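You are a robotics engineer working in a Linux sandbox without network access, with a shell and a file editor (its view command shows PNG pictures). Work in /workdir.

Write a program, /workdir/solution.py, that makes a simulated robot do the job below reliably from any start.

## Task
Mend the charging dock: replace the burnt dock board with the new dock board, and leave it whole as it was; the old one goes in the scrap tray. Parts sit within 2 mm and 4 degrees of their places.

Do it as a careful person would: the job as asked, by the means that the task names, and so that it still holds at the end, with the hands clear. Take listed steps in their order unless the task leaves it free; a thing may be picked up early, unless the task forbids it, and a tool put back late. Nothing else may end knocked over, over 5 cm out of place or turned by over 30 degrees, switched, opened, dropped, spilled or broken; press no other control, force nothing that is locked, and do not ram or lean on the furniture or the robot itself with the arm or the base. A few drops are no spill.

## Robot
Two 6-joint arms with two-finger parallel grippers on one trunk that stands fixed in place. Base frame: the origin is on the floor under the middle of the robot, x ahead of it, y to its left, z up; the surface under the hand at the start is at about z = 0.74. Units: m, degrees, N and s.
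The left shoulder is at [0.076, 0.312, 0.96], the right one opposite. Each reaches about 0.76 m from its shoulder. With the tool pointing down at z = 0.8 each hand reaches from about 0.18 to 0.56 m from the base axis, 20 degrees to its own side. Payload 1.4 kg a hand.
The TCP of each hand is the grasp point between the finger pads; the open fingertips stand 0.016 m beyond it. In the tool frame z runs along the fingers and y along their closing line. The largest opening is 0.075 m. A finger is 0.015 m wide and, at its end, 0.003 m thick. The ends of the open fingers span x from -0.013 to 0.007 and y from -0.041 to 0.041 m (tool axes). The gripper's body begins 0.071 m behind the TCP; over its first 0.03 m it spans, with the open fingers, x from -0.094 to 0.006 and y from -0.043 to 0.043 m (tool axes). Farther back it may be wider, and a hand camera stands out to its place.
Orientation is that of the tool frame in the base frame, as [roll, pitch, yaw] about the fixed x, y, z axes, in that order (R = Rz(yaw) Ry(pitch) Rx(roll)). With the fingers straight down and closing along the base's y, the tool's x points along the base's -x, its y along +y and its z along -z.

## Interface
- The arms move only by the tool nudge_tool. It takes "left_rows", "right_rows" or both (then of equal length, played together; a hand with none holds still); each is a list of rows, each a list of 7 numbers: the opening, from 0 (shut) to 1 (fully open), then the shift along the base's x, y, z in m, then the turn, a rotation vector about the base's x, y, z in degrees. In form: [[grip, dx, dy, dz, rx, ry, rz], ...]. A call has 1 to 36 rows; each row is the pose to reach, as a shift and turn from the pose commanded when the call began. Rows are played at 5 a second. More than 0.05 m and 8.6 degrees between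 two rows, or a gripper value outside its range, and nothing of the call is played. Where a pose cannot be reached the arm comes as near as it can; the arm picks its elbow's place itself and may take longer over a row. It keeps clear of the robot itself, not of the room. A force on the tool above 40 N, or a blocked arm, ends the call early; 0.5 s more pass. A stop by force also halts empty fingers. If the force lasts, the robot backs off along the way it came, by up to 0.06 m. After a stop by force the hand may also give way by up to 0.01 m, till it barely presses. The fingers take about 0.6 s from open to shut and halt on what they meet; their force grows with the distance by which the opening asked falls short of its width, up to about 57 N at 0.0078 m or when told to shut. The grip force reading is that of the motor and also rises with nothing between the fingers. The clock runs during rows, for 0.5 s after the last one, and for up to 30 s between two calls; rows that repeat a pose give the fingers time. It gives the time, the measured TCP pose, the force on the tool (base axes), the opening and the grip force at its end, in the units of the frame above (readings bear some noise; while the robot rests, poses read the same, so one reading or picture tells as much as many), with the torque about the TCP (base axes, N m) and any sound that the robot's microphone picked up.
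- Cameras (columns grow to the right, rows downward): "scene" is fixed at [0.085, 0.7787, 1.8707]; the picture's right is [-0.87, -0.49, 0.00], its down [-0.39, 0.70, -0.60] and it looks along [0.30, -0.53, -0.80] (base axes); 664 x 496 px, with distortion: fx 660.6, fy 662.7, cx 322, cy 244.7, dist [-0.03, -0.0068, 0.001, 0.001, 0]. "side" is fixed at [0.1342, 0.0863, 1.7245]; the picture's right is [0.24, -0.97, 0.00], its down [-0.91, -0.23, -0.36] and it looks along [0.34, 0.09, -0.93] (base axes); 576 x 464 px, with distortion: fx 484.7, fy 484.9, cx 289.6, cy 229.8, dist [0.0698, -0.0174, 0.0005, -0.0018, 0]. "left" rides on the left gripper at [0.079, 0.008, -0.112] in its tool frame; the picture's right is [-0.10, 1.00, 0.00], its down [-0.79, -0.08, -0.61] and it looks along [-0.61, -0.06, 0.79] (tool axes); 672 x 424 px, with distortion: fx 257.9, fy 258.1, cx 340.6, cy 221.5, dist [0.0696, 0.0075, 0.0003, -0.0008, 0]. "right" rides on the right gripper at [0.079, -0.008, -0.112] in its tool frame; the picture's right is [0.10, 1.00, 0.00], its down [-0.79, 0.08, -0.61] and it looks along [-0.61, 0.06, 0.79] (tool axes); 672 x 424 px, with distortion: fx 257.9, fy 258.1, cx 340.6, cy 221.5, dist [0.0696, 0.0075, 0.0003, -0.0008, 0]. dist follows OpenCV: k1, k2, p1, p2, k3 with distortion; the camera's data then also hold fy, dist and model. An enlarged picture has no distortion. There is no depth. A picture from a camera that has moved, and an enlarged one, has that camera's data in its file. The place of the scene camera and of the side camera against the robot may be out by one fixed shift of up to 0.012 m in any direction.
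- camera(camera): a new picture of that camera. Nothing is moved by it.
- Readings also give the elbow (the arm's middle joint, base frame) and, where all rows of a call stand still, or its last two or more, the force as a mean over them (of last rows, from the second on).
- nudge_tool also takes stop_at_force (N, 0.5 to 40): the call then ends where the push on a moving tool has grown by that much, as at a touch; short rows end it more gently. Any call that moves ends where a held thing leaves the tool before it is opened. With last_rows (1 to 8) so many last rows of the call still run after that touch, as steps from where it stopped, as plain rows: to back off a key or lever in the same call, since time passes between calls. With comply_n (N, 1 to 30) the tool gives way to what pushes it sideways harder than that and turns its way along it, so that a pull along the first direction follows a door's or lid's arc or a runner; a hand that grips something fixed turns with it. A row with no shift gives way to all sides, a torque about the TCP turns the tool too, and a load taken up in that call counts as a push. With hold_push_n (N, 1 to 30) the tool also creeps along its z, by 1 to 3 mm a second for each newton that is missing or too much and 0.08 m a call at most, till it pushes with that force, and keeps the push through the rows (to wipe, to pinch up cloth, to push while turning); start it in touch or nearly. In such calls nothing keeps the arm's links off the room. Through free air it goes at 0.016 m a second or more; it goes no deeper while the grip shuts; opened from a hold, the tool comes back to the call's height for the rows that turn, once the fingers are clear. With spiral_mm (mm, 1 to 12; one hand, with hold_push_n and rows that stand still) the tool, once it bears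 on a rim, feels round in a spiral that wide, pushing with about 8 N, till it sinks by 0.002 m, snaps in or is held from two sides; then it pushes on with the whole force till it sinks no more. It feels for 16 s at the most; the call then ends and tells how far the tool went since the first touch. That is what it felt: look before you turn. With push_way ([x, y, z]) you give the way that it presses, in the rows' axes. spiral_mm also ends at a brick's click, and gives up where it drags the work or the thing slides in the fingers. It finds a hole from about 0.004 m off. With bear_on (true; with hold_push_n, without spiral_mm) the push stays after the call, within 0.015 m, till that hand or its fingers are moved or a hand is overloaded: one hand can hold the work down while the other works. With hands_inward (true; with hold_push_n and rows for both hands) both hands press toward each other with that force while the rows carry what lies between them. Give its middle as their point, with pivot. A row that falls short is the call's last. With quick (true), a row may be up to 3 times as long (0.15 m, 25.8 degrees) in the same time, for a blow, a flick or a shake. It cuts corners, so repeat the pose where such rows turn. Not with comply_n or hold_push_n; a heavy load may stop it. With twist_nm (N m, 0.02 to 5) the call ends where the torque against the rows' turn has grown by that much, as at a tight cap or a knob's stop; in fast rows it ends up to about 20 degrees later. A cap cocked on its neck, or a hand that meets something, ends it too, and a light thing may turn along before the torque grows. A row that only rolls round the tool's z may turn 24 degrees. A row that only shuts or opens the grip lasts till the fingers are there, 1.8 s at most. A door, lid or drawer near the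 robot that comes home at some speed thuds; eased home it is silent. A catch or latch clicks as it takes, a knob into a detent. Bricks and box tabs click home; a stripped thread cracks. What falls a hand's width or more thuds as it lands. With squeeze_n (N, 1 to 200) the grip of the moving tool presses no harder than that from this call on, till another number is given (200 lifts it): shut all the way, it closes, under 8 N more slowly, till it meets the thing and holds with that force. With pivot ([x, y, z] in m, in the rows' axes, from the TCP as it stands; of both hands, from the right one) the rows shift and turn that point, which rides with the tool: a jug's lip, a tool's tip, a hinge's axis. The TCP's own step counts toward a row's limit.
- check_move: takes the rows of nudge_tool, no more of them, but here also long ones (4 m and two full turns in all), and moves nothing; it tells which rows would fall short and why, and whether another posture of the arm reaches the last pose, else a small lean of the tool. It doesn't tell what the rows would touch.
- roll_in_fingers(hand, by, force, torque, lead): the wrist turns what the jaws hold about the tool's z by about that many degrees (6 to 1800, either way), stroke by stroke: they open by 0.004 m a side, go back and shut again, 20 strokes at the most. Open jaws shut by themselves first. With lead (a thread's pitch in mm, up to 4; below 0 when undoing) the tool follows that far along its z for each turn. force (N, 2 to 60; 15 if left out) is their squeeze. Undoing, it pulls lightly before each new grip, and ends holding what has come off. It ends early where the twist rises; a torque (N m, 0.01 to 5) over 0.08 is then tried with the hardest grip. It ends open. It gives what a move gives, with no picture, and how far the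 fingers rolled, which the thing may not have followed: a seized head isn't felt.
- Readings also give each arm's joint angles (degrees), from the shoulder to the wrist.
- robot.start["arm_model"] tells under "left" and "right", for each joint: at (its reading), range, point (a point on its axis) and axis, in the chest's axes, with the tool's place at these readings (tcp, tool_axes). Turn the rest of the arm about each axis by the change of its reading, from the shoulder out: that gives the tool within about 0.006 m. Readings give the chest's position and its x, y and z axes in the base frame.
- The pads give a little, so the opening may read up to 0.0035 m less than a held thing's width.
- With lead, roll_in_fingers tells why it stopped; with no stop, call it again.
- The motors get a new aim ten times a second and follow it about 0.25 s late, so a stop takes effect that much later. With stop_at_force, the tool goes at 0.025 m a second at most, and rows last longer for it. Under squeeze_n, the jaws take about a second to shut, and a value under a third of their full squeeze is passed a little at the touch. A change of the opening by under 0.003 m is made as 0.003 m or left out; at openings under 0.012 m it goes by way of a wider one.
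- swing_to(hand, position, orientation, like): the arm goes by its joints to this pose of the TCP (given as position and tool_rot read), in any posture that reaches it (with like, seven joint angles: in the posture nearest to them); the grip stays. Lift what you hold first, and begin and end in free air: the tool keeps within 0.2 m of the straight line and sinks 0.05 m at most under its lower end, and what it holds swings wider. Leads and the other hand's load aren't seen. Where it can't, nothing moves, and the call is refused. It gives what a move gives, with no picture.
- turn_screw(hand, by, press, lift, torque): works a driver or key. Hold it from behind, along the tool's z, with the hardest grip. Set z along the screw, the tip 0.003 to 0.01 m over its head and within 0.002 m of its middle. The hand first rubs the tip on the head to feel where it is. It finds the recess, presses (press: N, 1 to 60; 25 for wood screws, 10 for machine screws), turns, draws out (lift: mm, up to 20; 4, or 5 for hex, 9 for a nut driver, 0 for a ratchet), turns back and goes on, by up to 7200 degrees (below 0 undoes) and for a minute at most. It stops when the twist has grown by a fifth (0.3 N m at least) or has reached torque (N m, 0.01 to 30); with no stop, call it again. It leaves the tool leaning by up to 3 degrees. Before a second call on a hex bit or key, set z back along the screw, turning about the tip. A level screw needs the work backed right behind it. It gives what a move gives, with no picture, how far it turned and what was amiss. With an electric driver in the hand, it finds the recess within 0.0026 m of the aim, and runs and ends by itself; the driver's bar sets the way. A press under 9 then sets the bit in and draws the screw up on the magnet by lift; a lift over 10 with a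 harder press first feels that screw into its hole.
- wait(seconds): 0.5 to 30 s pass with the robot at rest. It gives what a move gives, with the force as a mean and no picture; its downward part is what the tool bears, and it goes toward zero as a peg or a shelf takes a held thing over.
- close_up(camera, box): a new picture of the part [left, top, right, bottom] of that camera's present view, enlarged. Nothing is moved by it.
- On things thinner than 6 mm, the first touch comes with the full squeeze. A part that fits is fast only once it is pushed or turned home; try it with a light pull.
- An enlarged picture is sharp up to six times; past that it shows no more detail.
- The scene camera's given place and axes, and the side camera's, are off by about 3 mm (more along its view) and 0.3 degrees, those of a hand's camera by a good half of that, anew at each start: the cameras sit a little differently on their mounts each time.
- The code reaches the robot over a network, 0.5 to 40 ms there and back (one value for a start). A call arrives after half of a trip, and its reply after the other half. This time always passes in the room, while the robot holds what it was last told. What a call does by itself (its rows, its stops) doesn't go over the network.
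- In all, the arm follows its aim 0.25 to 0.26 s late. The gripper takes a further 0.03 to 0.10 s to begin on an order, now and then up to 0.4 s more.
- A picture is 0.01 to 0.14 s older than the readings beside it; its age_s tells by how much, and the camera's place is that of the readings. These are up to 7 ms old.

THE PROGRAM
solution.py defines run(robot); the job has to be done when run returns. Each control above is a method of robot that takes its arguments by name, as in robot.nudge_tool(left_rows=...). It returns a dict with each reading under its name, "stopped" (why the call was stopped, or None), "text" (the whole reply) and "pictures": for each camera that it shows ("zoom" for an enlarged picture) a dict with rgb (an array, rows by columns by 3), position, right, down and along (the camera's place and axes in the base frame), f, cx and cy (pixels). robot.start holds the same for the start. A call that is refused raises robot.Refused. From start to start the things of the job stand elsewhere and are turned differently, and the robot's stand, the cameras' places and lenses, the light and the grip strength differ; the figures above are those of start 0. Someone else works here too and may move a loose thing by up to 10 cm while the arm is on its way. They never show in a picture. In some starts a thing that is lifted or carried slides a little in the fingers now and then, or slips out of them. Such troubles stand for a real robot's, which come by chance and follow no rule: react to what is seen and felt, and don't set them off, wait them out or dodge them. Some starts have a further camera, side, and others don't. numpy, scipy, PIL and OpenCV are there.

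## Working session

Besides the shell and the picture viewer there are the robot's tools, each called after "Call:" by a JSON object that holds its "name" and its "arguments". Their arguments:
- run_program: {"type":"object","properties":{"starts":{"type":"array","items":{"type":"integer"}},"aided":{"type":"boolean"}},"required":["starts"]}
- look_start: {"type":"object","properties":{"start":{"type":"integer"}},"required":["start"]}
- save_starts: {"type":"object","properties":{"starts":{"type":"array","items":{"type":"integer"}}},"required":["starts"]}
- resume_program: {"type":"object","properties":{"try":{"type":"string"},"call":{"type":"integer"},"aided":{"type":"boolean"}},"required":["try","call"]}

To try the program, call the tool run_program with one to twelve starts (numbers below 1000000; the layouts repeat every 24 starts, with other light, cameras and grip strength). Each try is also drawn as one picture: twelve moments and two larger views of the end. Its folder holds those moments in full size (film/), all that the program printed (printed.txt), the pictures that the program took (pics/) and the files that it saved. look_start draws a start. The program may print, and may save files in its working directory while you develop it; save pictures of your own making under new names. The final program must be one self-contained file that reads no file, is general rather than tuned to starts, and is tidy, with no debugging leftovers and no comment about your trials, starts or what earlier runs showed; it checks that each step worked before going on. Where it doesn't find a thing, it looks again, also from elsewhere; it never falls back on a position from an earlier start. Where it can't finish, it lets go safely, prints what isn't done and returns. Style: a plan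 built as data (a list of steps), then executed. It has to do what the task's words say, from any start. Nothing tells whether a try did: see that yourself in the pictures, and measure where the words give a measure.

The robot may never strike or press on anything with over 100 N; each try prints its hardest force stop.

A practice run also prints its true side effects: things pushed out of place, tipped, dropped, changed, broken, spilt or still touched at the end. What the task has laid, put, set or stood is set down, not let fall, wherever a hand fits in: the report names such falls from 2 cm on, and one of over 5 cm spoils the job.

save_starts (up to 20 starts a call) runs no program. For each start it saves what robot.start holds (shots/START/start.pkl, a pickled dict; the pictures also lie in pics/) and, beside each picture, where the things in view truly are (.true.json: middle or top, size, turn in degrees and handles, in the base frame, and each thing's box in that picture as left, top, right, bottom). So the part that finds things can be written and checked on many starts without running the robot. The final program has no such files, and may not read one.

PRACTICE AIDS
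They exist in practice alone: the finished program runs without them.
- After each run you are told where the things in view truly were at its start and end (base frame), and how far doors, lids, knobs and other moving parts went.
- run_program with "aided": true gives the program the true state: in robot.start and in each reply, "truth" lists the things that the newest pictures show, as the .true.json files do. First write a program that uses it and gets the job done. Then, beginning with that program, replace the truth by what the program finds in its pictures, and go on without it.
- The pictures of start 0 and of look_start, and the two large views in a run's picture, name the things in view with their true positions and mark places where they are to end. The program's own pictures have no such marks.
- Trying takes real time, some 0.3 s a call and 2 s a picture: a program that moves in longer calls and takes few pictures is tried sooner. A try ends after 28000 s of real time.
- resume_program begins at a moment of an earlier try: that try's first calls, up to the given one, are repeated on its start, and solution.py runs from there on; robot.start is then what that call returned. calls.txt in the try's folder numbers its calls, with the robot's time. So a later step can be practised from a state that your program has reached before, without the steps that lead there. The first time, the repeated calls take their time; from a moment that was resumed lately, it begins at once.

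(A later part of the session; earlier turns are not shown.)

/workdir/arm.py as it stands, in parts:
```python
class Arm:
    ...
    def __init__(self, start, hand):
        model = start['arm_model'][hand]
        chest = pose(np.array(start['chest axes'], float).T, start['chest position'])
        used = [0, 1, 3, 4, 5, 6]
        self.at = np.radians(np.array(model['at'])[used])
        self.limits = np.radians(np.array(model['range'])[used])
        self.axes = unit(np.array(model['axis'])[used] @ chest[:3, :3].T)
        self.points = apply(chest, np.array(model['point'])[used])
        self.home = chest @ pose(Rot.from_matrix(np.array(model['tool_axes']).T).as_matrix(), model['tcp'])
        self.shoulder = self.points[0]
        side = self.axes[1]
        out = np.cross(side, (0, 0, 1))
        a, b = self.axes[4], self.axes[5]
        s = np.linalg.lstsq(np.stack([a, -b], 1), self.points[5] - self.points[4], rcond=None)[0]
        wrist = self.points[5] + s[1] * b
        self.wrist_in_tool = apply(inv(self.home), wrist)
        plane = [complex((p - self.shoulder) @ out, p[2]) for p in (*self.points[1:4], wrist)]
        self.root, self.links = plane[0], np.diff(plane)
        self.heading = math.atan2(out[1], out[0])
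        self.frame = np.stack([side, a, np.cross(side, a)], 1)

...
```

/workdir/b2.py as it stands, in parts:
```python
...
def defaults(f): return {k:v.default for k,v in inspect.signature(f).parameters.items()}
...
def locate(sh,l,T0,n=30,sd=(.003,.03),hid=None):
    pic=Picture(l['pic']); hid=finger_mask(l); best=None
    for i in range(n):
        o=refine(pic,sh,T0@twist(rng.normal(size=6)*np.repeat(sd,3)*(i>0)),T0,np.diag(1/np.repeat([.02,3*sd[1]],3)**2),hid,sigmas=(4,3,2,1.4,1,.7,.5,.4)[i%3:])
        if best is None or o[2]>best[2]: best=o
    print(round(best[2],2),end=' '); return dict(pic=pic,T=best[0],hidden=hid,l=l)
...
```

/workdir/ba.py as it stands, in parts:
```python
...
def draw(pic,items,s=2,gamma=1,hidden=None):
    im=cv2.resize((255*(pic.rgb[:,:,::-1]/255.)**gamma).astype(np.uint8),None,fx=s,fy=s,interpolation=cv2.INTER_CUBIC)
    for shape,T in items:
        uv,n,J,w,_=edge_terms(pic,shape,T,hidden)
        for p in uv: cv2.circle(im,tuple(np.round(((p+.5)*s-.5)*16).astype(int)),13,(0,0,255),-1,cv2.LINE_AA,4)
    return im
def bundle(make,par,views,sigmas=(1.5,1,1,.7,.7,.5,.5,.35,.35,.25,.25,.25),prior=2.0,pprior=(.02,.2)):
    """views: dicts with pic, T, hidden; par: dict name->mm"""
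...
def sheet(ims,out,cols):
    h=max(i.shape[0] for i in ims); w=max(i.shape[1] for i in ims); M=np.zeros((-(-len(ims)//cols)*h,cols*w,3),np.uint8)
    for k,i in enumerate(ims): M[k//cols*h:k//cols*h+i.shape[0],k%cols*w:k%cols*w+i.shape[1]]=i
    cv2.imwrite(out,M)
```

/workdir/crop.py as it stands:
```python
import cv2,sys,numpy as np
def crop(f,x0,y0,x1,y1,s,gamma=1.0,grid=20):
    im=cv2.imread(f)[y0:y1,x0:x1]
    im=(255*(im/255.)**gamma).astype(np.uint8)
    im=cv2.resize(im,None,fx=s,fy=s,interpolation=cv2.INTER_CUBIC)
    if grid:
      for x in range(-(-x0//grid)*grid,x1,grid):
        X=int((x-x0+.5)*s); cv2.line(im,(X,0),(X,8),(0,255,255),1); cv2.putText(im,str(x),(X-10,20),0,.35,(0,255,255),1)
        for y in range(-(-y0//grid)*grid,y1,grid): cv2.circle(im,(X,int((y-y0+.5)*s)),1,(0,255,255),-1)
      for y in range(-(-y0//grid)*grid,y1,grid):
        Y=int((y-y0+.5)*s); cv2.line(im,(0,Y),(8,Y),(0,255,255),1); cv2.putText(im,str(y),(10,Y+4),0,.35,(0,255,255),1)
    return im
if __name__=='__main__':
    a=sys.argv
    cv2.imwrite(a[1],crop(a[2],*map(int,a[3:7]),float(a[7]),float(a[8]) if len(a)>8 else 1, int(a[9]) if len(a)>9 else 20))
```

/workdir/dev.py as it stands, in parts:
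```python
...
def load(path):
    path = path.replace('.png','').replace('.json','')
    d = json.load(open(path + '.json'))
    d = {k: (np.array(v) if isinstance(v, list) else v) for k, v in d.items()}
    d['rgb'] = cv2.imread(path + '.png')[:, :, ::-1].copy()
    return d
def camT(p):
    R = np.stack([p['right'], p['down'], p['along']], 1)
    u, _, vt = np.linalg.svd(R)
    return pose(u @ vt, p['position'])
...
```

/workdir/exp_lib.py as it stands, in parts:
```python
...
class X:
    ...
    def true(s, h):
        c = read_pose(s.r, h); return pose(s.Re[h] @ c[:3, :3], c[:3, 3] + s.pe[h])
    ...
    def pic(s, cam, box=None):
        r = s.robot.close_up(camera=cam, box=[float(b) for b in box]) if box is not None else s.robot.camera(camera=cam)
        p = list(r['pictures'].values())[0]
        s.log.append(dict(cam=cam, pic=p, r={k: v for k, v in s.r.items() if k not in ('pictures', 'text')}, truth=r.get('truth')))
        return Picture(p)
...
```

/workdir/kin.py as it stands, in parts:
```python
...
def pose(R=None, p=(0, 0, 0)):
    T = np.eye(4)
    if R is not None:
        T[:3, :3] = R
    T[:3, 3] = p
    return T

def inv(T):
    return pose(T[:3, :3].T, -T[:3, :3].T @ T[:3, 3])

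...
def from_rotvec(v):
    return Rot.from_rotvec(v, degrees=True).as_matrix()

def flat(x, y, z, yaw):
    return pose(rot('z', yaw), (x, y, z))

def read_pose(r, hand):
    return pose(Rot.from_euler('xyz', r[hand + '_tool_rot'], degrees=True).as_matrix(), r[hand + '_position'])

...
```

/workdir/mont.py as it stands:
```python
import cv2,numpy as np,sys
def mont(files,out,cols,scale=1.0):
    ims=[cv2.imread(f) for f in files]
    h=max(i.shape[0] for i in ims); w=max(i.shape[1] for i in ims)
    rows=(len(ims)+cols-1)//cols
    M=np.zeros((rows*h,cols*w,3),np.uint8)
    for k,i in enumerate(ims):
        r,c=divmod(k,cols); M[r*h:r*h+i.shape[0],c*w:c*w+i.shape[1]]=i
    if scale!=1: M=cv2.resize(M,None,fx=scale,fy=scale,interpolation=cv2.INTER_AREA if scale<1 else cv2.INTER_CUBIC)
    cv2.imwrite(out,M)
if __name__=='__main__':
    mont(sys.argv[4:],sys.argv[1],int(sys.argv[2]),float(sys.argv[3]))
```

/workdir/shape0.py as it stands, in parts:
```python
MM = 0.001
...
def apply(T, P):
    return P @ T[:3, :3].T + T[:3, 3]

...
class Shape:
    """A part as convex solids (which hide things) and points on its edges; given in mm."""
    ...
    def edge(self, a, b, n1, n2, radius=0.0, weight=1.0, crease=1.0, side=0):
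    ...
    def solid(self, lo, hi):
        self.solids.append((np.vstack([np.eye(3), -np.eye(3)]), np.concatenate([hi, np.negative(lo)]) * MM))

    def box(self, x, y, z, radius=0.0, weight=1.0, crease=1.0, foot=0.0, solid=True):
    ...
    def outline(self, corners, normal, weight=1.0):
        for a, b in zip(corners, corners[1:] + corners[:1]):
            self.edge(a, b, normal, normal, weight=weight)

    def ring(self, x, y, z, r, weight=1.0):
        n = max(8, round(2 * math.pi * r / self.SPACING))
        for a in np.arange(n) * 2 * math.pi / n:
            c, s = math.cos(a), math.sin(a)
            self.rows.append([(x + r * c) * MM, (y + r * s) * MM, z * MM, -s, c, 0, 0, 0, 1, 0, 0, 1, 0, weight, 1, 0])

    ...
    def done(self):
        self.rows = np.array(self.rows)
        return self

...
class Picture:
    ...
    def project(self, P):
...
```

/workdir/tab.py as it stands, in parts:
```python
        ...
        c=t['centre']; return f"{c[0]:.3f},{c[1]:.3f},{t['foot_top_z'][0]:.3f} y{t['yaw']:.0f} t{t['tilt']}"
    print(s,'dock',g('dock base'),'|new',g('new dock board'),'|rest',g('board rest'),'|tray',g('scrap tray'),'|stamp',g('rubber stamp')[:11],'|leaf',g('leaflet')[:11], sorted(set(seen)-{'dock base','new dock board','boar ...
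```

View /workdir/v/a.png

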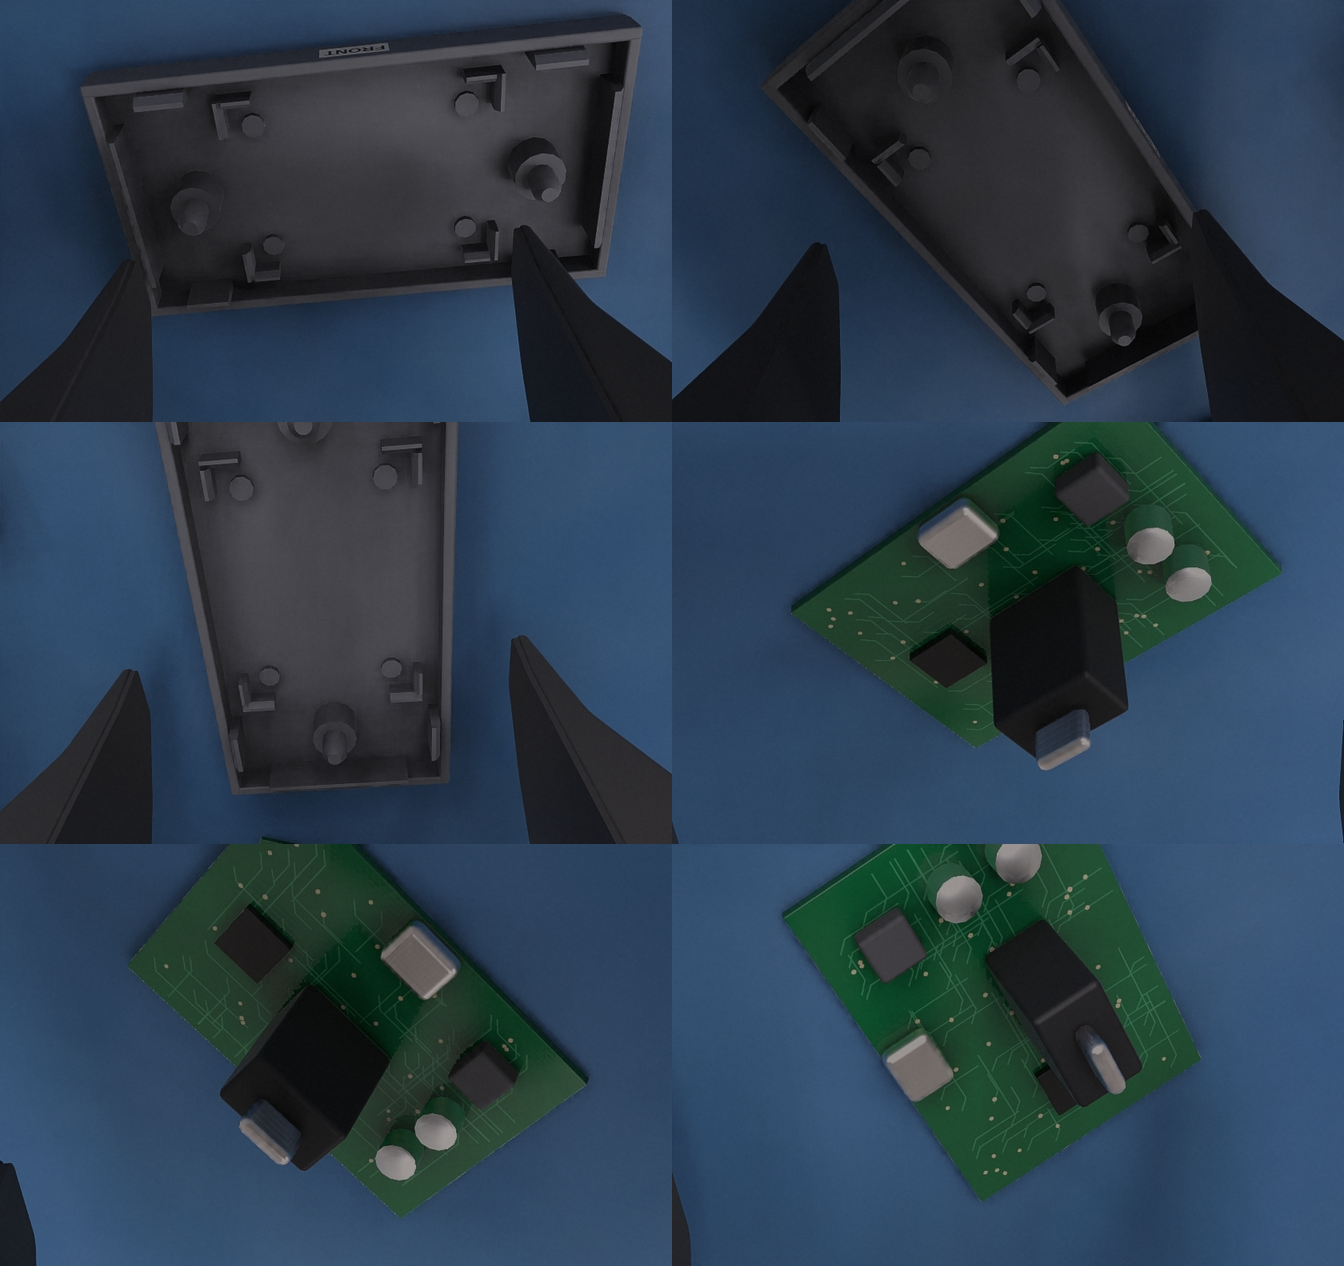

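```bash
cd /workdir && python3 mont.py v/a.png 4 .5 $(ls runs/013_start11/pics/*_zoom.png | sed -n '30,43p') $(ls runs/013_start11/pics/1*_s*.png); python3 - <<'E'
import pickle
L=pickle.load(open('runs/013_start11/log.pkl','rb'))
print([(i,l['cam']) for i,l in enumerate(L)])
E
```

```text
[(0, 'left'), (1, 'left'), (2, 'left'), (3, 'left'), (4, 'left'), (5, 'left'), (6, 'scene'), (7, 'left'), (8, 'left'), (9, 'scene'), (10, 'side'), (11, 'left'), (12, 'left'), (13, 'left'), (14, 'left'), (15, 'left'), (16, 'left'), (17, 'left'), (18, 'left'), (19, 'left'), (20, 'left'), (21, 'left'), (22, 'left'), (23, 'left'), (24, 'left'), (25, 'left'), (26, 'left'), (27, 'left'), (28, 'scene'), (29, 'scene'), (30, 'scene'), (31, 'scene'), (32, 'scene'), (33, 'scene'), (34, 'scene'), (35, 'scene'), (36, 'side'), (37, 'side'), (38, 'side'), (39, 'side'), (40, 'side'), (41, 'side'), (42, 'side'), (43, 'side')]
```

View /workdir/v/a.png

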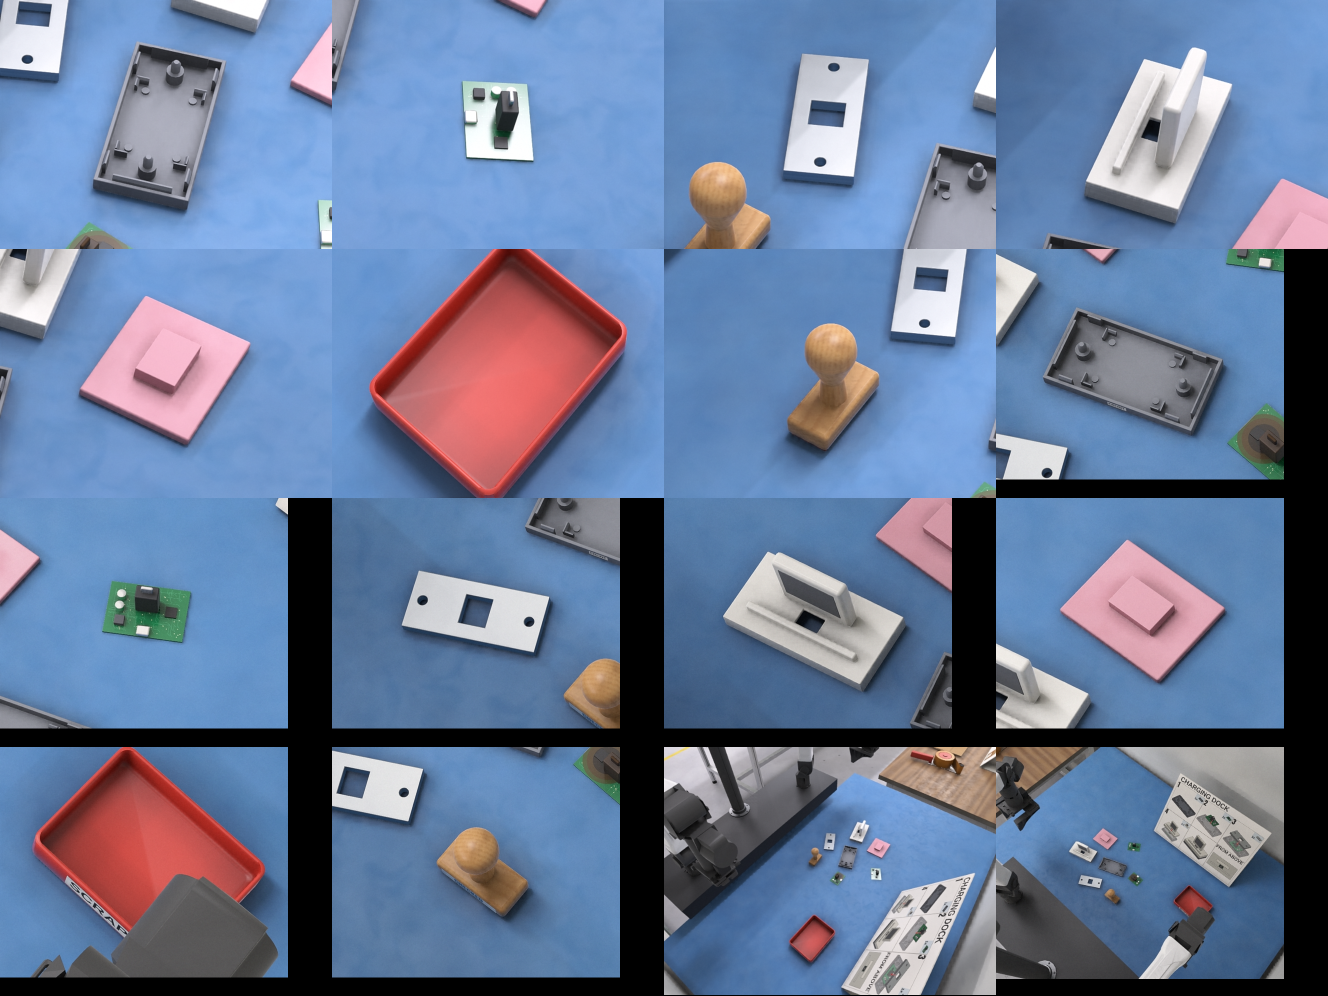

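```bash
cd /workdir && cat > b3.py <<'E'
from b2 import *
L=pickle.load(open('runs/013_start11/log.pkl','rb'))
def truecam(l):
    if l['cam']!='left': return camT(l['pic'])
    c=read_pose(l['r'],'left'); t=pose(from_rotvec([.8,-3,.8])@c[:3,:3],c[:3,3]+np.array([0,-1,2.5])*MM); return t@inv(c)@camT(l['pic'])
def tpose(l,name,z=.74):
    t=[t for t in l['truth'] if t['name']==name][0]; return flat(*t['centre'][:2],z,t['yaw'])
def base(ix=54,iy=27,fl=2,t0=34.5,t1=45.5,ty0=24,ty1=26,tz=14,ex0=51,ex1=53,ey=18,px=38,pr=5.5,pz=11,qr=1.5,qz=20,sx=24,sy=16,sr=2.5,sz=4,gx=29.5,gy=21.5,gw=1,gl=7,gz=9):
    s=Shape(); s.box((-56,56),(-29,29),(0,10),foot=.5,solid=False)
    for a in (-1,1):
        s.solid(np.array([-56,min(a*iy,a*29),0]),np.array([56,max(a*iy,a*29),10])); s.solid(np.array([min(a*ix,a*56),-29,0]),np.array([max(a*ix,a*56),29,10]))
    s.solid(np.array([-56,-29,0]),np.array([56,29,fl]))
    s.outline([(-ix,-iy,10),(ix,-iy,10),(ix,iy,10),(-ix,iy,10)],(0,0,1))
    s.outline([(-7.1,-29.05,2.7),(7.1,-29.05,2.7),(7.1,-29.05,7.9),(-7.1,-29.05,7.9)],(0,-1,0))
    for a in (-1,1):
        s.box(sorted((a*ex0,a*ex1)),(-ey,ey),(fl,tz),weight=.5); s.ring(a*px,0,pz,pr); s.ring(a*px,0,qz,qr)
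        for b in (-1,1):
            s.box(sorted((a*t0,a*t1)),sorted((b*ty0,b*ty1)),(fl,tz),weight=.5); s.ring(a*sx,b*sy,sz,sr)
            s.box(sorted((a*gx,a*(gx+gw))),sorted((b*(gy-gl),b*(gy+gw))),(fl,gz),weight=.5); s.box(sorted((a*(gx-gl),a*gx)),sorted((b*gy,b*(gy+gw))),(fl,gz),weight=.5)
    return s.done()
def board(t=1.6,tx=8,ty0=-9,ty1=1,tz=22,gx=4,gy0=-5.2,gy1=-2.8,gz=28.6,ux0=-4.5,ux1=4.5,uy0=13,uy1=20.5,uz=4.8,cx=19,cy0=-8,cy1=0,cr=3.1,cz=7,kx0=14,kx1=21,ky0=7,ky1=14,kz=5,ix0=-21,ix1=-12,iy0=-6,iy1=1,iz=2.8):
    s=Shape(); s.box((-28,28),(-20,20),(0,t),foot=.5)
    s.box((-tx,tx),(ty0,ty1),(t,tz),radius=.8,crease=.3,foot=1); s.box((-gx,gx),(gy0,gy1),(tz,gz),radius=.8,crease=0)
    s.box((ux0,ux1),(uy0,uy1),(t,uz),radius=.8,crease=0,foot=.3); s.box((kx0,kx1),(ky0,ky1),(t,kz),radius=.5,crease=0,foot=.5); s.box((ix0,ix1),(iy0,iy1),(t,iz),crease=0,foot=.5)
    s.ring(cx,cy0,cz,cr); s.ring(cx,cy1,cz,cr)
    return s.done()
if __name__=='__main__':
  sh=base(); V=[locate(sh,L[i],inv(truecam(L[i]))@tpose(L[i],'dock base'),20,(.002,.01) if i<28 else (.008,.003)) for i in (20,21,22,23,29,37)]
  p=bundle(base,defaults(base),V,sigmas=(1.5,1.5,1,1,.7,.7,.5,.5,.35,.35,.25)); sh=base(**p); ims=[draw(v['pic'],[(sh,v['T'])],1,.6,v['hidden']) for v in V[0:4:3]]
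  pickle.dump([(v['l'],v['T']) for v in V],open('baseviews.pkl','wb'))
  sh=board(); V=[locate(sh,L[i],inv(truecam(L[i]))@tpose(L[i],'new dock board'),30,(.002,.015) if i<28 else (.008,.003)) for i in (25,26,27,30,38)]
  p=bundle(board,defaults(board),V,sigmas=(2,2,1.5,1.5,1,1,.7,.7,.5,.5,.35,.35,.25)); sh=board(**p); ims+=[draw(v['pic'],[(sh,v['T'])],1,.7,v['hidden']) for v in V[1:3]]
  pickle.dump([(v['l'],v['T']) for v in V],open('boardviews.pkl','wb'))
  sheet(ims,'v/a.png',2)
E
time python3 b3.py
```

```text
0.51 0.51 0.52 0.52 0.57 0.62 q [0.68 0.67 0.67 0.78 0.55 0.7 ]
ix=53.77(0.04), iy=26.73(0.02), fl=2.00(2.00), t0=35.06(0.11), t1=45.20(0.12), ty0=24.04(0.05), ty1=26.54(0.09), tz=13.78(0.09), ex0=51.09(0.05), ex1=52.33(0.06), ey=18.10(0.09), px=38.12(0.05), pr=5.47(0.03), pz=11.79(0.11), qr=1.59(0.06), qz=20.13(0.16), sx=23.06(0.05), sy=15.06(0.05), sr=2.42(0.03), sz=4.84(0.12), gx=29.45(0.06), gy=21.47(0.06), gw=0.84(0.06), gl=7.09(0.09), gz=8.86(0.11)
0.77 0.75 0.81 0.7 0.72 q [0.88 0.87 0.87 0.71 0.74]
t=1.48(0.12), tx=7.96(0.06), ty0=-8.88(0.11), ty1=1.09(0.14), tz=22.09(0.21), gx=4.05(0.16), gy0=-5.11(0.20), gy1=-2.66(0.41), gz=28.57(0.31), ux0=-4.43(0.28), ux1=4.41(0.17), uy0=12.97(0.28), uy1=20.00(0.16), uz=4.75(0.44), cx=19.06(0.07), cy0=-8.98(0.13), cy1=0.05(0.11), cr=3.12(0.04), cz=6.15(0.18), kx0=14.05(0.20), kx1=21.05(0.19), ky0=7.03(0.16), ky1=14.08(0.19), kz=4.99(0.31), ix0=-21.08(0.32), ix1=-12.95(0.16), iy0=-5.01(0.24), iy1=2.87(0.59), iz=3.02(0.36)
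real	0m39.954s
user	0m46.441s
sys	0m0.991s
```

View /workdir/v/a.png

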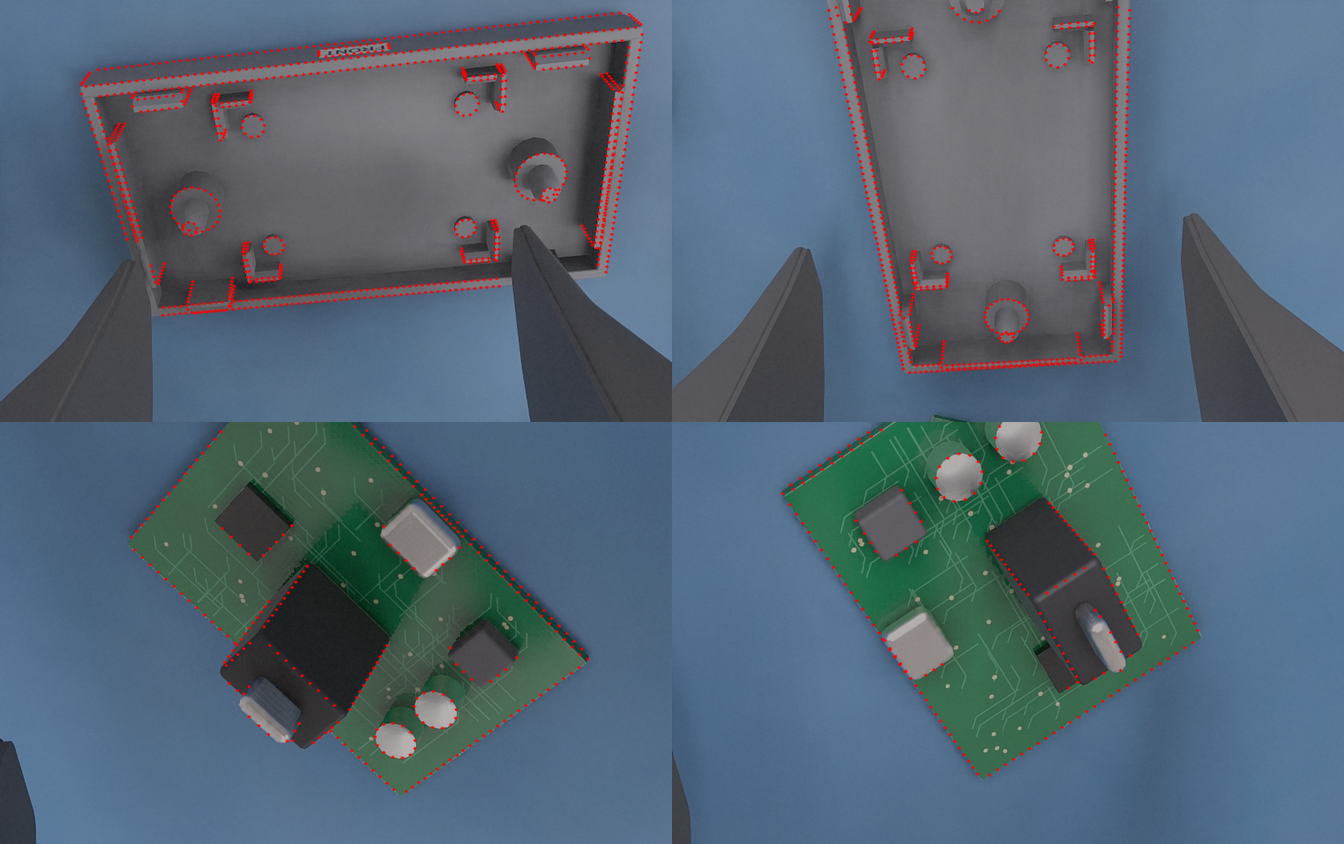

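Call:
{"name": "save_starts", "arguments": {"starts": [100,101,102,103,104,105,106,107,108,109,110,111,112,113,114,115,116,117,118,119]}}

```text
shots/100: start.pkl, pics/000_scene.true.json, pics/000_right.true.json, pics/000_left.true.json, pics/000_side.true.json
shots/101: start.pkl, pics/000_scene.true.json, pics/000_right.true.json, pics/000_left.true.json, pics/000_side.true.json
shots/102: start.pkl, pics/000_scene.true.json, pics/000_right.true.json, pics/000_left.true.json, pics/000_side.true.json
shots/103: start.pkl, pics/000_scene.true.json, pics/000_right.true.json, pics/000_left.true.json, pics/000_side.true.json
shots/104: start.pkl, pics/000_scene.true.json, pics/000_right.true.json, pics/000_left.true.json, pics/000_side.true.json
shots/105: start.pkl, pics/000_scene.true.json, pics/000_right.true.json, pics/000_left.true.json, pics/000_side.true.json
shots/106: start.pkl, pics/000_scene.true.json, pics/000_right.true.json, pics/000_left.true.json, pics/000_side.true.json
shots/107: start.pkl, pics/000_scene.true.json, pics/000_right.true.json, pics/000_left.true.json, pics/000_side.true.json
shots/108: start.pkl, pics/000_scene.true.json, pics/000_right.true.json, pics/000_left.true.json, pics/000_side.true.json
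shots/109: start.pkl, pics/000_scene.true.json, pics/000_right.true.json, pics/000_left.true.json, pics/000_side.true.json
shots/110: start.pkl, pics/000_scene.true.json, pics/000_right.true.json, pics/000_left.true.json, pics/000_side.true.json
shots/111: start.pkl, pics/000_scene.true.json, pics/000_right.true.json, pics/000_left.true.json, pics/000_side.true.json
shots/112: start.pkl, pics/000_scene.true.json, pics/000_right.true.json, pics/000_left.true.json, pics/000_side.true.json
shots/113: start.pkl, pics/000_scene.true.json, pics/000_right.true.json, pics/000_left.true.json, pics/000_side.true.json
shots/114: start.pkl, pics/000_scene.true.json, pics/000_right.true.json, pics/000_left.true.json, pics/000_side.true.json
shots/115: start.pkl, pics/000_scene.true.json, pics/000_right.true.json, pics/000_left.true.json, pics/000_side.true.json
shots/116: start.pkl, pics/000_scene.true.json, pics/000_right.true.json, pics/000_left.true.json, pics/000_side.true.json
shots/117: start.pkl, pics/000_scene.true.json, pics/000_right.true.json, pics/000_left.true.json, pics/000_side.true.json
shots/118: start.pkl, pics/000_scene.true.json, pics/000_right.true.json, pics/000_left.true.json, pics/000_side.true.json
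shots/119: start.pkl, pics/000_scene.true.json, pics/000_right.true.json, pics/000_left.true.json, pics/000_side.true.json
```

```bash
cd /workdir && python3 - <<'E'
import pickle,glob,json,numpy as np
for s in list(range(24))+list(range(100,120)):
    st=pickle.load(open(f'shots/{s}/start.pkl','rb')); T={}
    for f in glob.glob(f'shots/{s}/pics/*.true.json'):
        d=json.load(open(f)); d=d if isinstance(d,list) else d.get('things',d)
        for t in d: T[t['name']]=t
    l=T.get('leaflet'); g=lambda n:(T[n]['centre'][:2],T[n]['yaw']) if n in T else None
    print(s,s%24,'side' in st['pictures'],np.round(st['pictures']['scene']['position'],2),st['pictures']['scene']['rgb'].shape[:2],round(st['pictures']['scene']['f']),l and (l['centre'][:2],l['size'],l['yaw']),g('dock cover') if s>99 else '',g('new dock board') if s>99 else '')
E
python3 mont.py v/a.png 5 .4 shots/1[01]?/pics/*scene.png
```

```text
0 0 True [0.08 0.78 1.87] (496, 664) 661 None  
1 1 True [0.67 0.69 1.33] (496, 664) 661 None  
2 2 True [0.52 0.45 1.54] (496, 664) 550 ([0.727, 0.097], [0.42, 0.193, 0.265], -83.0)  
3 3 True [0.23 0.72 1.35] (496, 664) 638 None  
4 4 True [0.56 0.63 1.61] (496, 664) 525 None  
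5 5 True [ 0.14 -0.28  1.59] (496, 664) 602 None  
6 6 True [0.03 0.99 1.49] (496, 664) 661 None  
7 7 True [0.24 0.66 1.4 ] (496, 664) 661 None  
8 8 True [0.79 0.38 1.55] (496, 664) 552 None  
9 9 True [0.02 0.63 1.41] (496, 664) 661 ([0.725, 0.169], [0.42, 0.193, 0.265], -88.0)  
10 10 True [0.54 0.53 1.53] (496, 664) 563 None  
11 11 True [ 0.72 -0.41  1.55] (496, 664) 481 None  
12 12 True [0.18 0.72 1.39] (496, 664) 661 ([0.726, -0.083], [0.42, 0.193, 0.265], -91.0)  
13 13 True [0.33 1.03 1.72] (496, 664) 661 None  
14 14 True [0.23 0.53 1.51] (496, 664) 656 None  
15 15 True [ 0.31 -0.46  1.57] (496, 664) 568 None  
16 16 True [0.51 0.48 1.45] (496, 664) 580 None  
17 17 True [0.41 0.8  1.38] (496, 664) 596 ([0.73, 0.015], [0.42, 0.193, 0.265], -102.0)  
18 18 True [0.26 0.55 1.48] (496, 664) 624 None  
19 19 True [0.26 0.69 1.35] (496, 664) 569 None  
20 20 True [0.32 0.51 1.57] (496, 664) 579 None  
21 21 True [0.4  0.4  1.55] (496, 664) 548 None  
22 22 True [0.28 1.09 1.65] (496, 664) 661 None  
23 23 True [0.07 1.09 1.5 ] (496, 664) 661 None  
100 4 True [0.55 0.68 1.56] (496, 664) 523 None ([0.427, 0.087], -102.0) ([0.549, 0.156], -76.0)
101 5 True [0.1  0.71 1.89] (496, 664) 661 None ([0.568, 0.129], -114.0) ([0.52, 0.42], -95.0)
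102 6 True [-0.06  0.93  1.51] (496, 664) 661 None ([0.518, 0.109], -119.0) ([0.634, 0.346], 30.0)
103 7 True [0.06 0.55 1.37] (496, 664) 661 None ([0.536, 0.18], -55.0) ([0.693, 0.332], 83.0)
104 8 True [0.06 0.86 1.5 ] (496, 664) 661 None ([0.52, 0.031], -97.0) ([0.584, 0.204], -175.0)
105 9 True [0.01 1.01 1.54] (496, 664) 661 ([0.725, 0.169], [0.42, 0.193, 0.265], -88.0) ([0.567, 0.19], -80.0) ([0.502, 0.389], 150.0)
106 10 True [0.56 0.57 1.5 ] (496, 664) 557 None ([0.443, 0.128], -93.0) ([0.601, 0.258], 16.0)
107 11 True [0.82 0.23 1.57] (496, 664) 582 None ([0.431, 0.141], -69.0) ([0.564, 0.145], 123.0)
108 12 True [0.82 0.65 1.35] (496, 664) 553 ([0.726, -0.083], [0.42, 0.193, 0.265], -91.0) ([0.44, -0.001], -72.0) ([0.597, 0.339], 130.0)
109 13 True [0.35 0.7  1.56] (496, 664) 620 None ([0.441, 0.189], -84.0) ([0.494, 0.071], -126.0)
110 14 True [0.45 0.67 1.89] (496, 664) 661 None ([0.489, -0.047], -91.0) ([0.557, 0.166], 66.0)
111 15 True [0.61 0.84 1.69] (496, 664) 661 None ([0.467, 0.058], -88.0) ([0.501, 0.261], 173.0)
112 16 True [0.53 0.97 2.02] (496, 664) 661 None ([0.439, 0.038], -103.0) ([0.578, 0.104], 17.0)
113 17 True [0.38 0.78 1.41] (496, 664) 595 None ([0.424, 0.064], -100.0) ([0.345, 0.33], 59.0)
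114 18 True [0.26 0.68 1.31] (496, 664) 652 None ([0.478, 0.03], -64.0) ([0.632, 0.266], 105.0)
115 19 True [ 0.56 -0.5   1.59] (496, 664) 487 None ([0.455, 0.043], -80.0) ([0.478, 0.274], 68.0)
116 20 True [0.64 0.49 1.56] (496, 664) 646 None ([0.443, 0.237], -114.0) ([0.496, 0.068], -20.0)
117 21 True [0.22 0.5  1.87] (496, 664) 661 None ([0.493, -0.085], -74.0) ([0.488, 0.132], 85.0)
118 22 True [0.83 0.74 1.45] (496, 664) 600 None ([0.481, 0.092], -132.0) ([0.574, -0.036], -157.0)
119 23 True [0.69 1.12 1.52] (496, 664) 661 ([0.746, 0.149], [0.42, 0.193, 0.265], -91.0) ([0.493, 0.144], -102.0) ([0.483, 0.391], 42.0)
```

View /workdir/v/a.png

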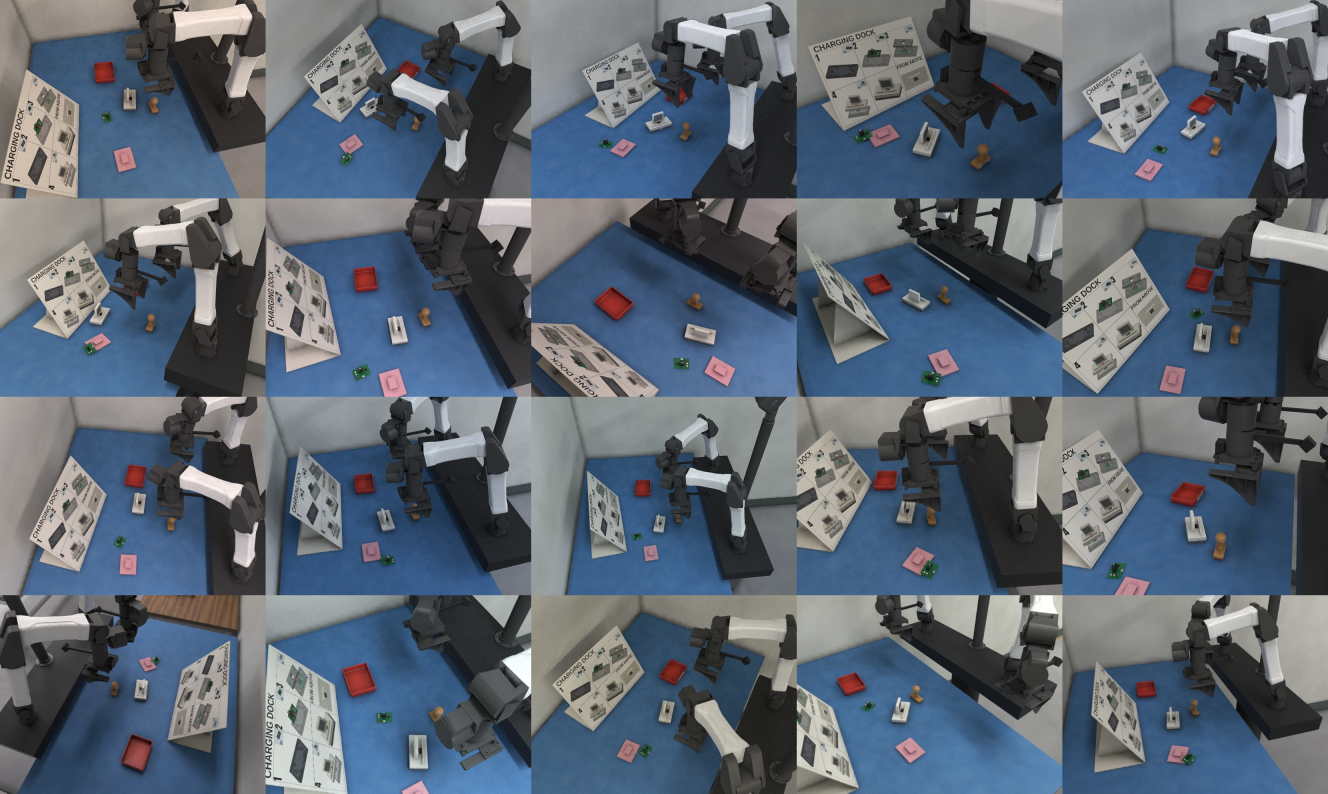

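```bash
cd /workdir && cat > t5.py <<'E'
from ba import *
ims=[]
for s in range(24):
    st=pickle.load(open(f'shots/{s}/start.pkl','rb')); best=None
    X,Y=np.meshgrid(np.arange(.95,-.05,-.004),np.arange(.65,-.55,-.004),indexing='ij'); P=np.stack([X,Y,X*0+.74],-1); acc=None
    for c in ('side','scene'):
        p=Picture(st['pictures'][c]); uv=p.project(apply(inv(p.given),P)); im=cv2.remap(p.rgb[:,:,::-1].copy(),uv.astype(np.float32),None,1)
        if acc is None: acc=im
        else:
            blue=lambda a:a[...,0].astype(int)-a[...,2]>30
            m=blue(im)&~blue(acc)&(X<.3); acc[m]=im[m]
    for x in (.1,.2,.3): cv2.line(acc,(0,int((.95-x)/.004)),(300,int((.95-x)/.004)),(0,255,255),1)
    cv2.putText(acc,str(s),(3,20),0,.7,(0,0,255),2); ims.append(acc)
sheet(ims,'v/a.png',6)
im=cv2.imread('v/a.png'); cv2.imwrite('v/a.png',cv2.resize(im,None,fx=.85,fy=.85,interpolation=cv2.INTER_AREA))
st=pickle.load(open('shots/0/start.pkl','rb')); print(st['arm_model']['left']['point'])
E
python3 t5.py; python3 crop.py v/b.png start0/pics/000_scene.png 370 110 664 496 2 .6 20
```

```text
[[0.06, 0.3, -0.0409], [0.0761, 0.3118, 0.0], [0.0761, 0.3118, 0.0], [0.0904, 0.3223, 0.2634], [0.2924, 0.4705, 0.2929], [0.3248, 0.4944, 0.2193], [0.2931, 0.4715, 0.1836]]
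```

View /workdir/v/a.png

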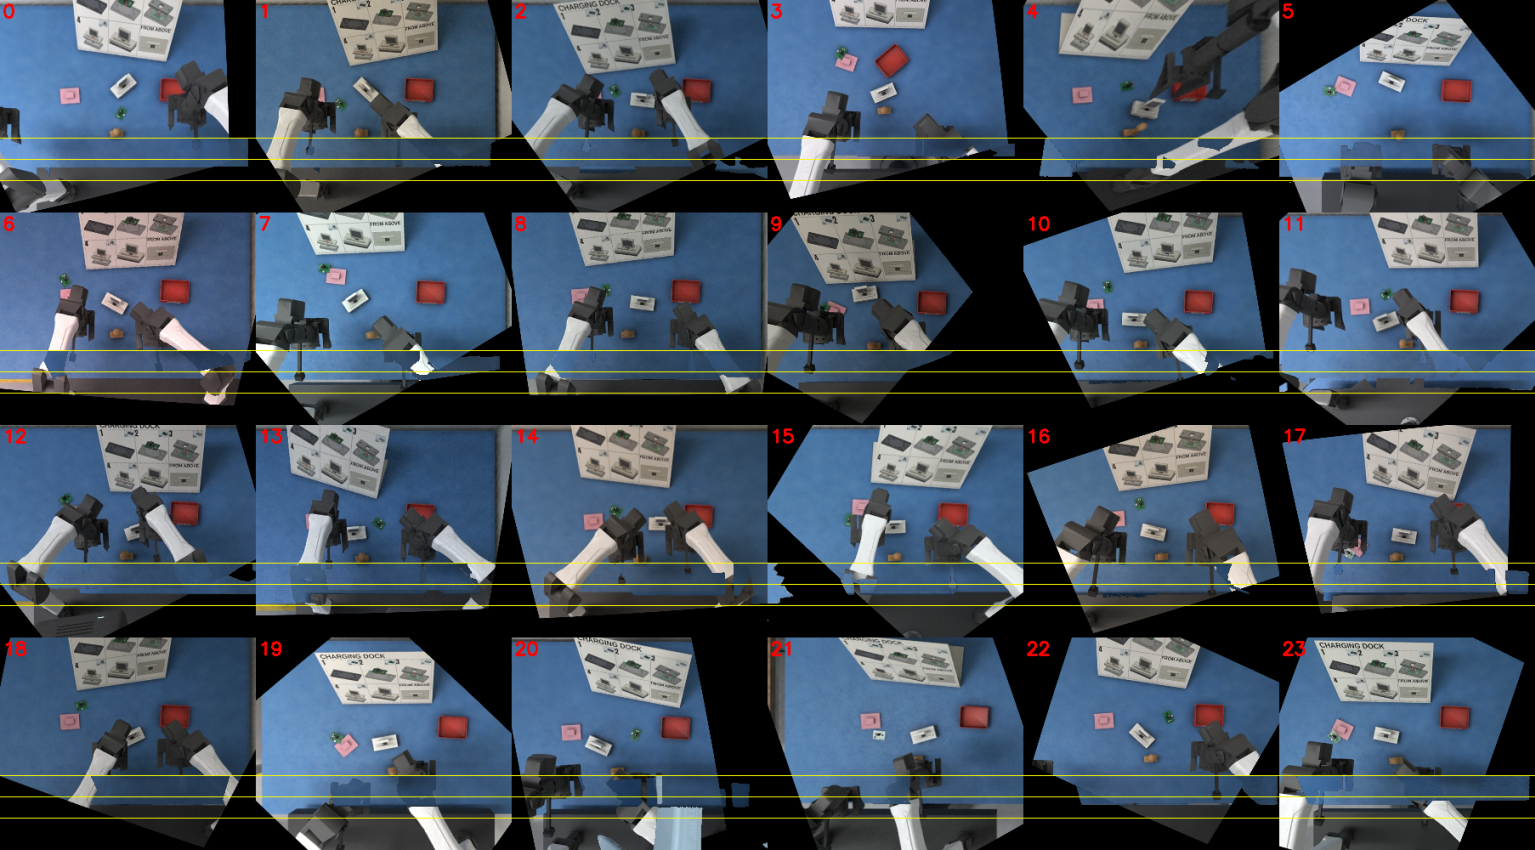

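View /workdir/v/b.png

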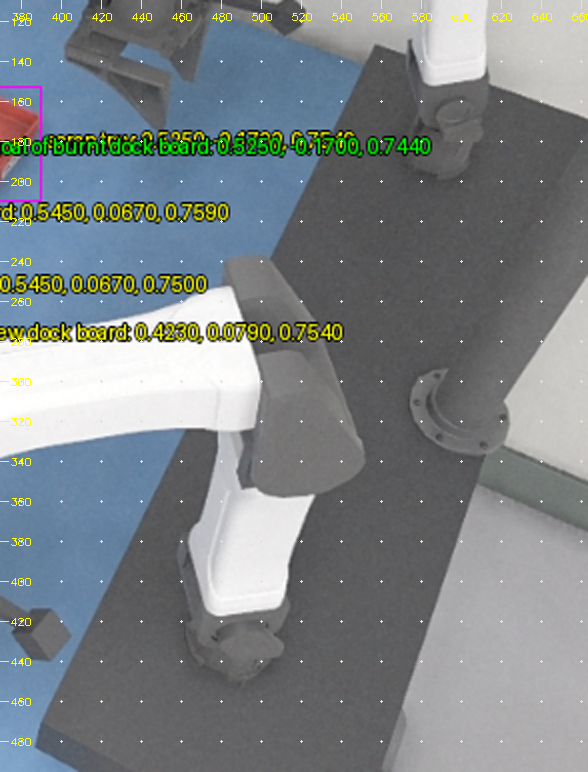

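```bash
cd /workdir && cat > b4.py <<'E'
from b3 import *
p=load('start0/pics/000_scene')
for uv in ((556,132),(390,472),(610,336),(664,170)): print(onz(ray(p,inv(camT(p)),uv),.893))
print(onz(ray(p,inv(camT(p)),(388,482)),.85))
def rest(h=6,px=20,py=14,pz=14):
    s=Shape(); s.box((-45,45),(-36,36),(0,h),foot=.5); s.box((-px,px),(-py,py),(h,pz),foot=.5); return s.done()
def tray(ix=62,iy=47,r=8):
    s=Shape()
    for a in (-1,1):
        for x,y in ((65,50),(ix,iy)):
            s.edge((-56,a*y,28),(56,a*y,28),(0,0,1),(0,0,1)); s.edge((a*x,-41,28),(a*x,41,28),(0,0,1),(0,0,1))
    return s.done()
def stamp(h=16,r=2.5,bz=62,br=16):
    s=Shape(); s.box((-31,31),(-16,16),(2,h),radius=r,foot=.5,crease=.3); s.solid(np.array([-13,-13,h]),np.array([13,13,78]))
    return s.done()
ims=[]
for f,name,idx in ((rest,'board rest',(33,41)),(tray,'scrap tray',(34,42)),(stamp,'rubber stamp',(35,43))):
  sh=f(); V=[locate(sh,L[i],inv(truecam(L[i]))@tpose(L[i],name),40,(.008,.003)) for i in idx]
  for v in V: v['prior']=(.005,.002)
  p=bundle(f,defaults(f),V); sh=f(**p); ims+=[cv2.resize(draw(v['pic'],[(sh,v['T'])],1,.8),None,fx=.66,fy=.66,interpolation=cv2.INTER_AREA) for v in V]
  if f is stamp:
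    for v in V: print([np.round(v['pic'].project(apply(v['T'],np.array([0,0,z])*MM)),1) for z in (20,40,62,78)], v['pic'].f[0]/v['T'][2,3]*MM)
# leaflet
for s in (2,9,119):
    st=pickle.load(open(f'shots/{s}/start.pkl','rb')); pic=Picture(st['pictures']['scene']); T={}
    for f in glob.glob(f'shots/{s}/pics/*.true.json'):
        d=json.load(open(f)); d=d if isinstance(d,list) else d.get('things',d)
        for t in d: T[t['name']]=t
    t=T['leaflet']; sh=Shape()
    for y in (-96.5,96.5): sh.outline([(-210,y,0),(210,y,0),(210,0,265),(-210,0,265)],(0,0,1))
    sh.done(); sh.rows=sh.rows[::6]; ims.append(cv2.resize(draw(pic,[(sh,inv(pic.given)@flat(*t['centre'][:2],.74,t['yaw']))],1,.8),None,fx=.66,fy=.66,interpolation=cv2.INTER_AREA))
sheet(ims,'v/a.png',3)
E
python3 b4.py
```

```text
[ 0.16 -0.38  0.89]
[0.15 0.45 0.89]
[-0.07  0.06  0.89]
[-0.07 -0.38  0.89]
[0.15 0.45 0.85]
0.58 0.6 q [0.83 0.89]
h=4.61(0.14), px=18.99(0.08), py=12.95(0.05), pz=13.18(0.17)
0.53 0.4 q [0.61 0.4 ]
ix=63.00(0.06), iy=47.02(0.05), r=8.00(2.00)
0.54 0.53 q [0.59 0.53]
h=14.96(0.41), r=2.92(0.40), bz=62.00(2.00), br=16.00(2.00)
[array([340.2, 282.4]), array([337.7, 242.7]), array([334.9, 197.5]), array([332.8, 163.6])] 3.1652774540022914
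[array([296.3, 244.8]), array([291.4, 226.9]), array([285.9, 206.6]), array([281.8, 191.4])] 2.7806476466347956
```

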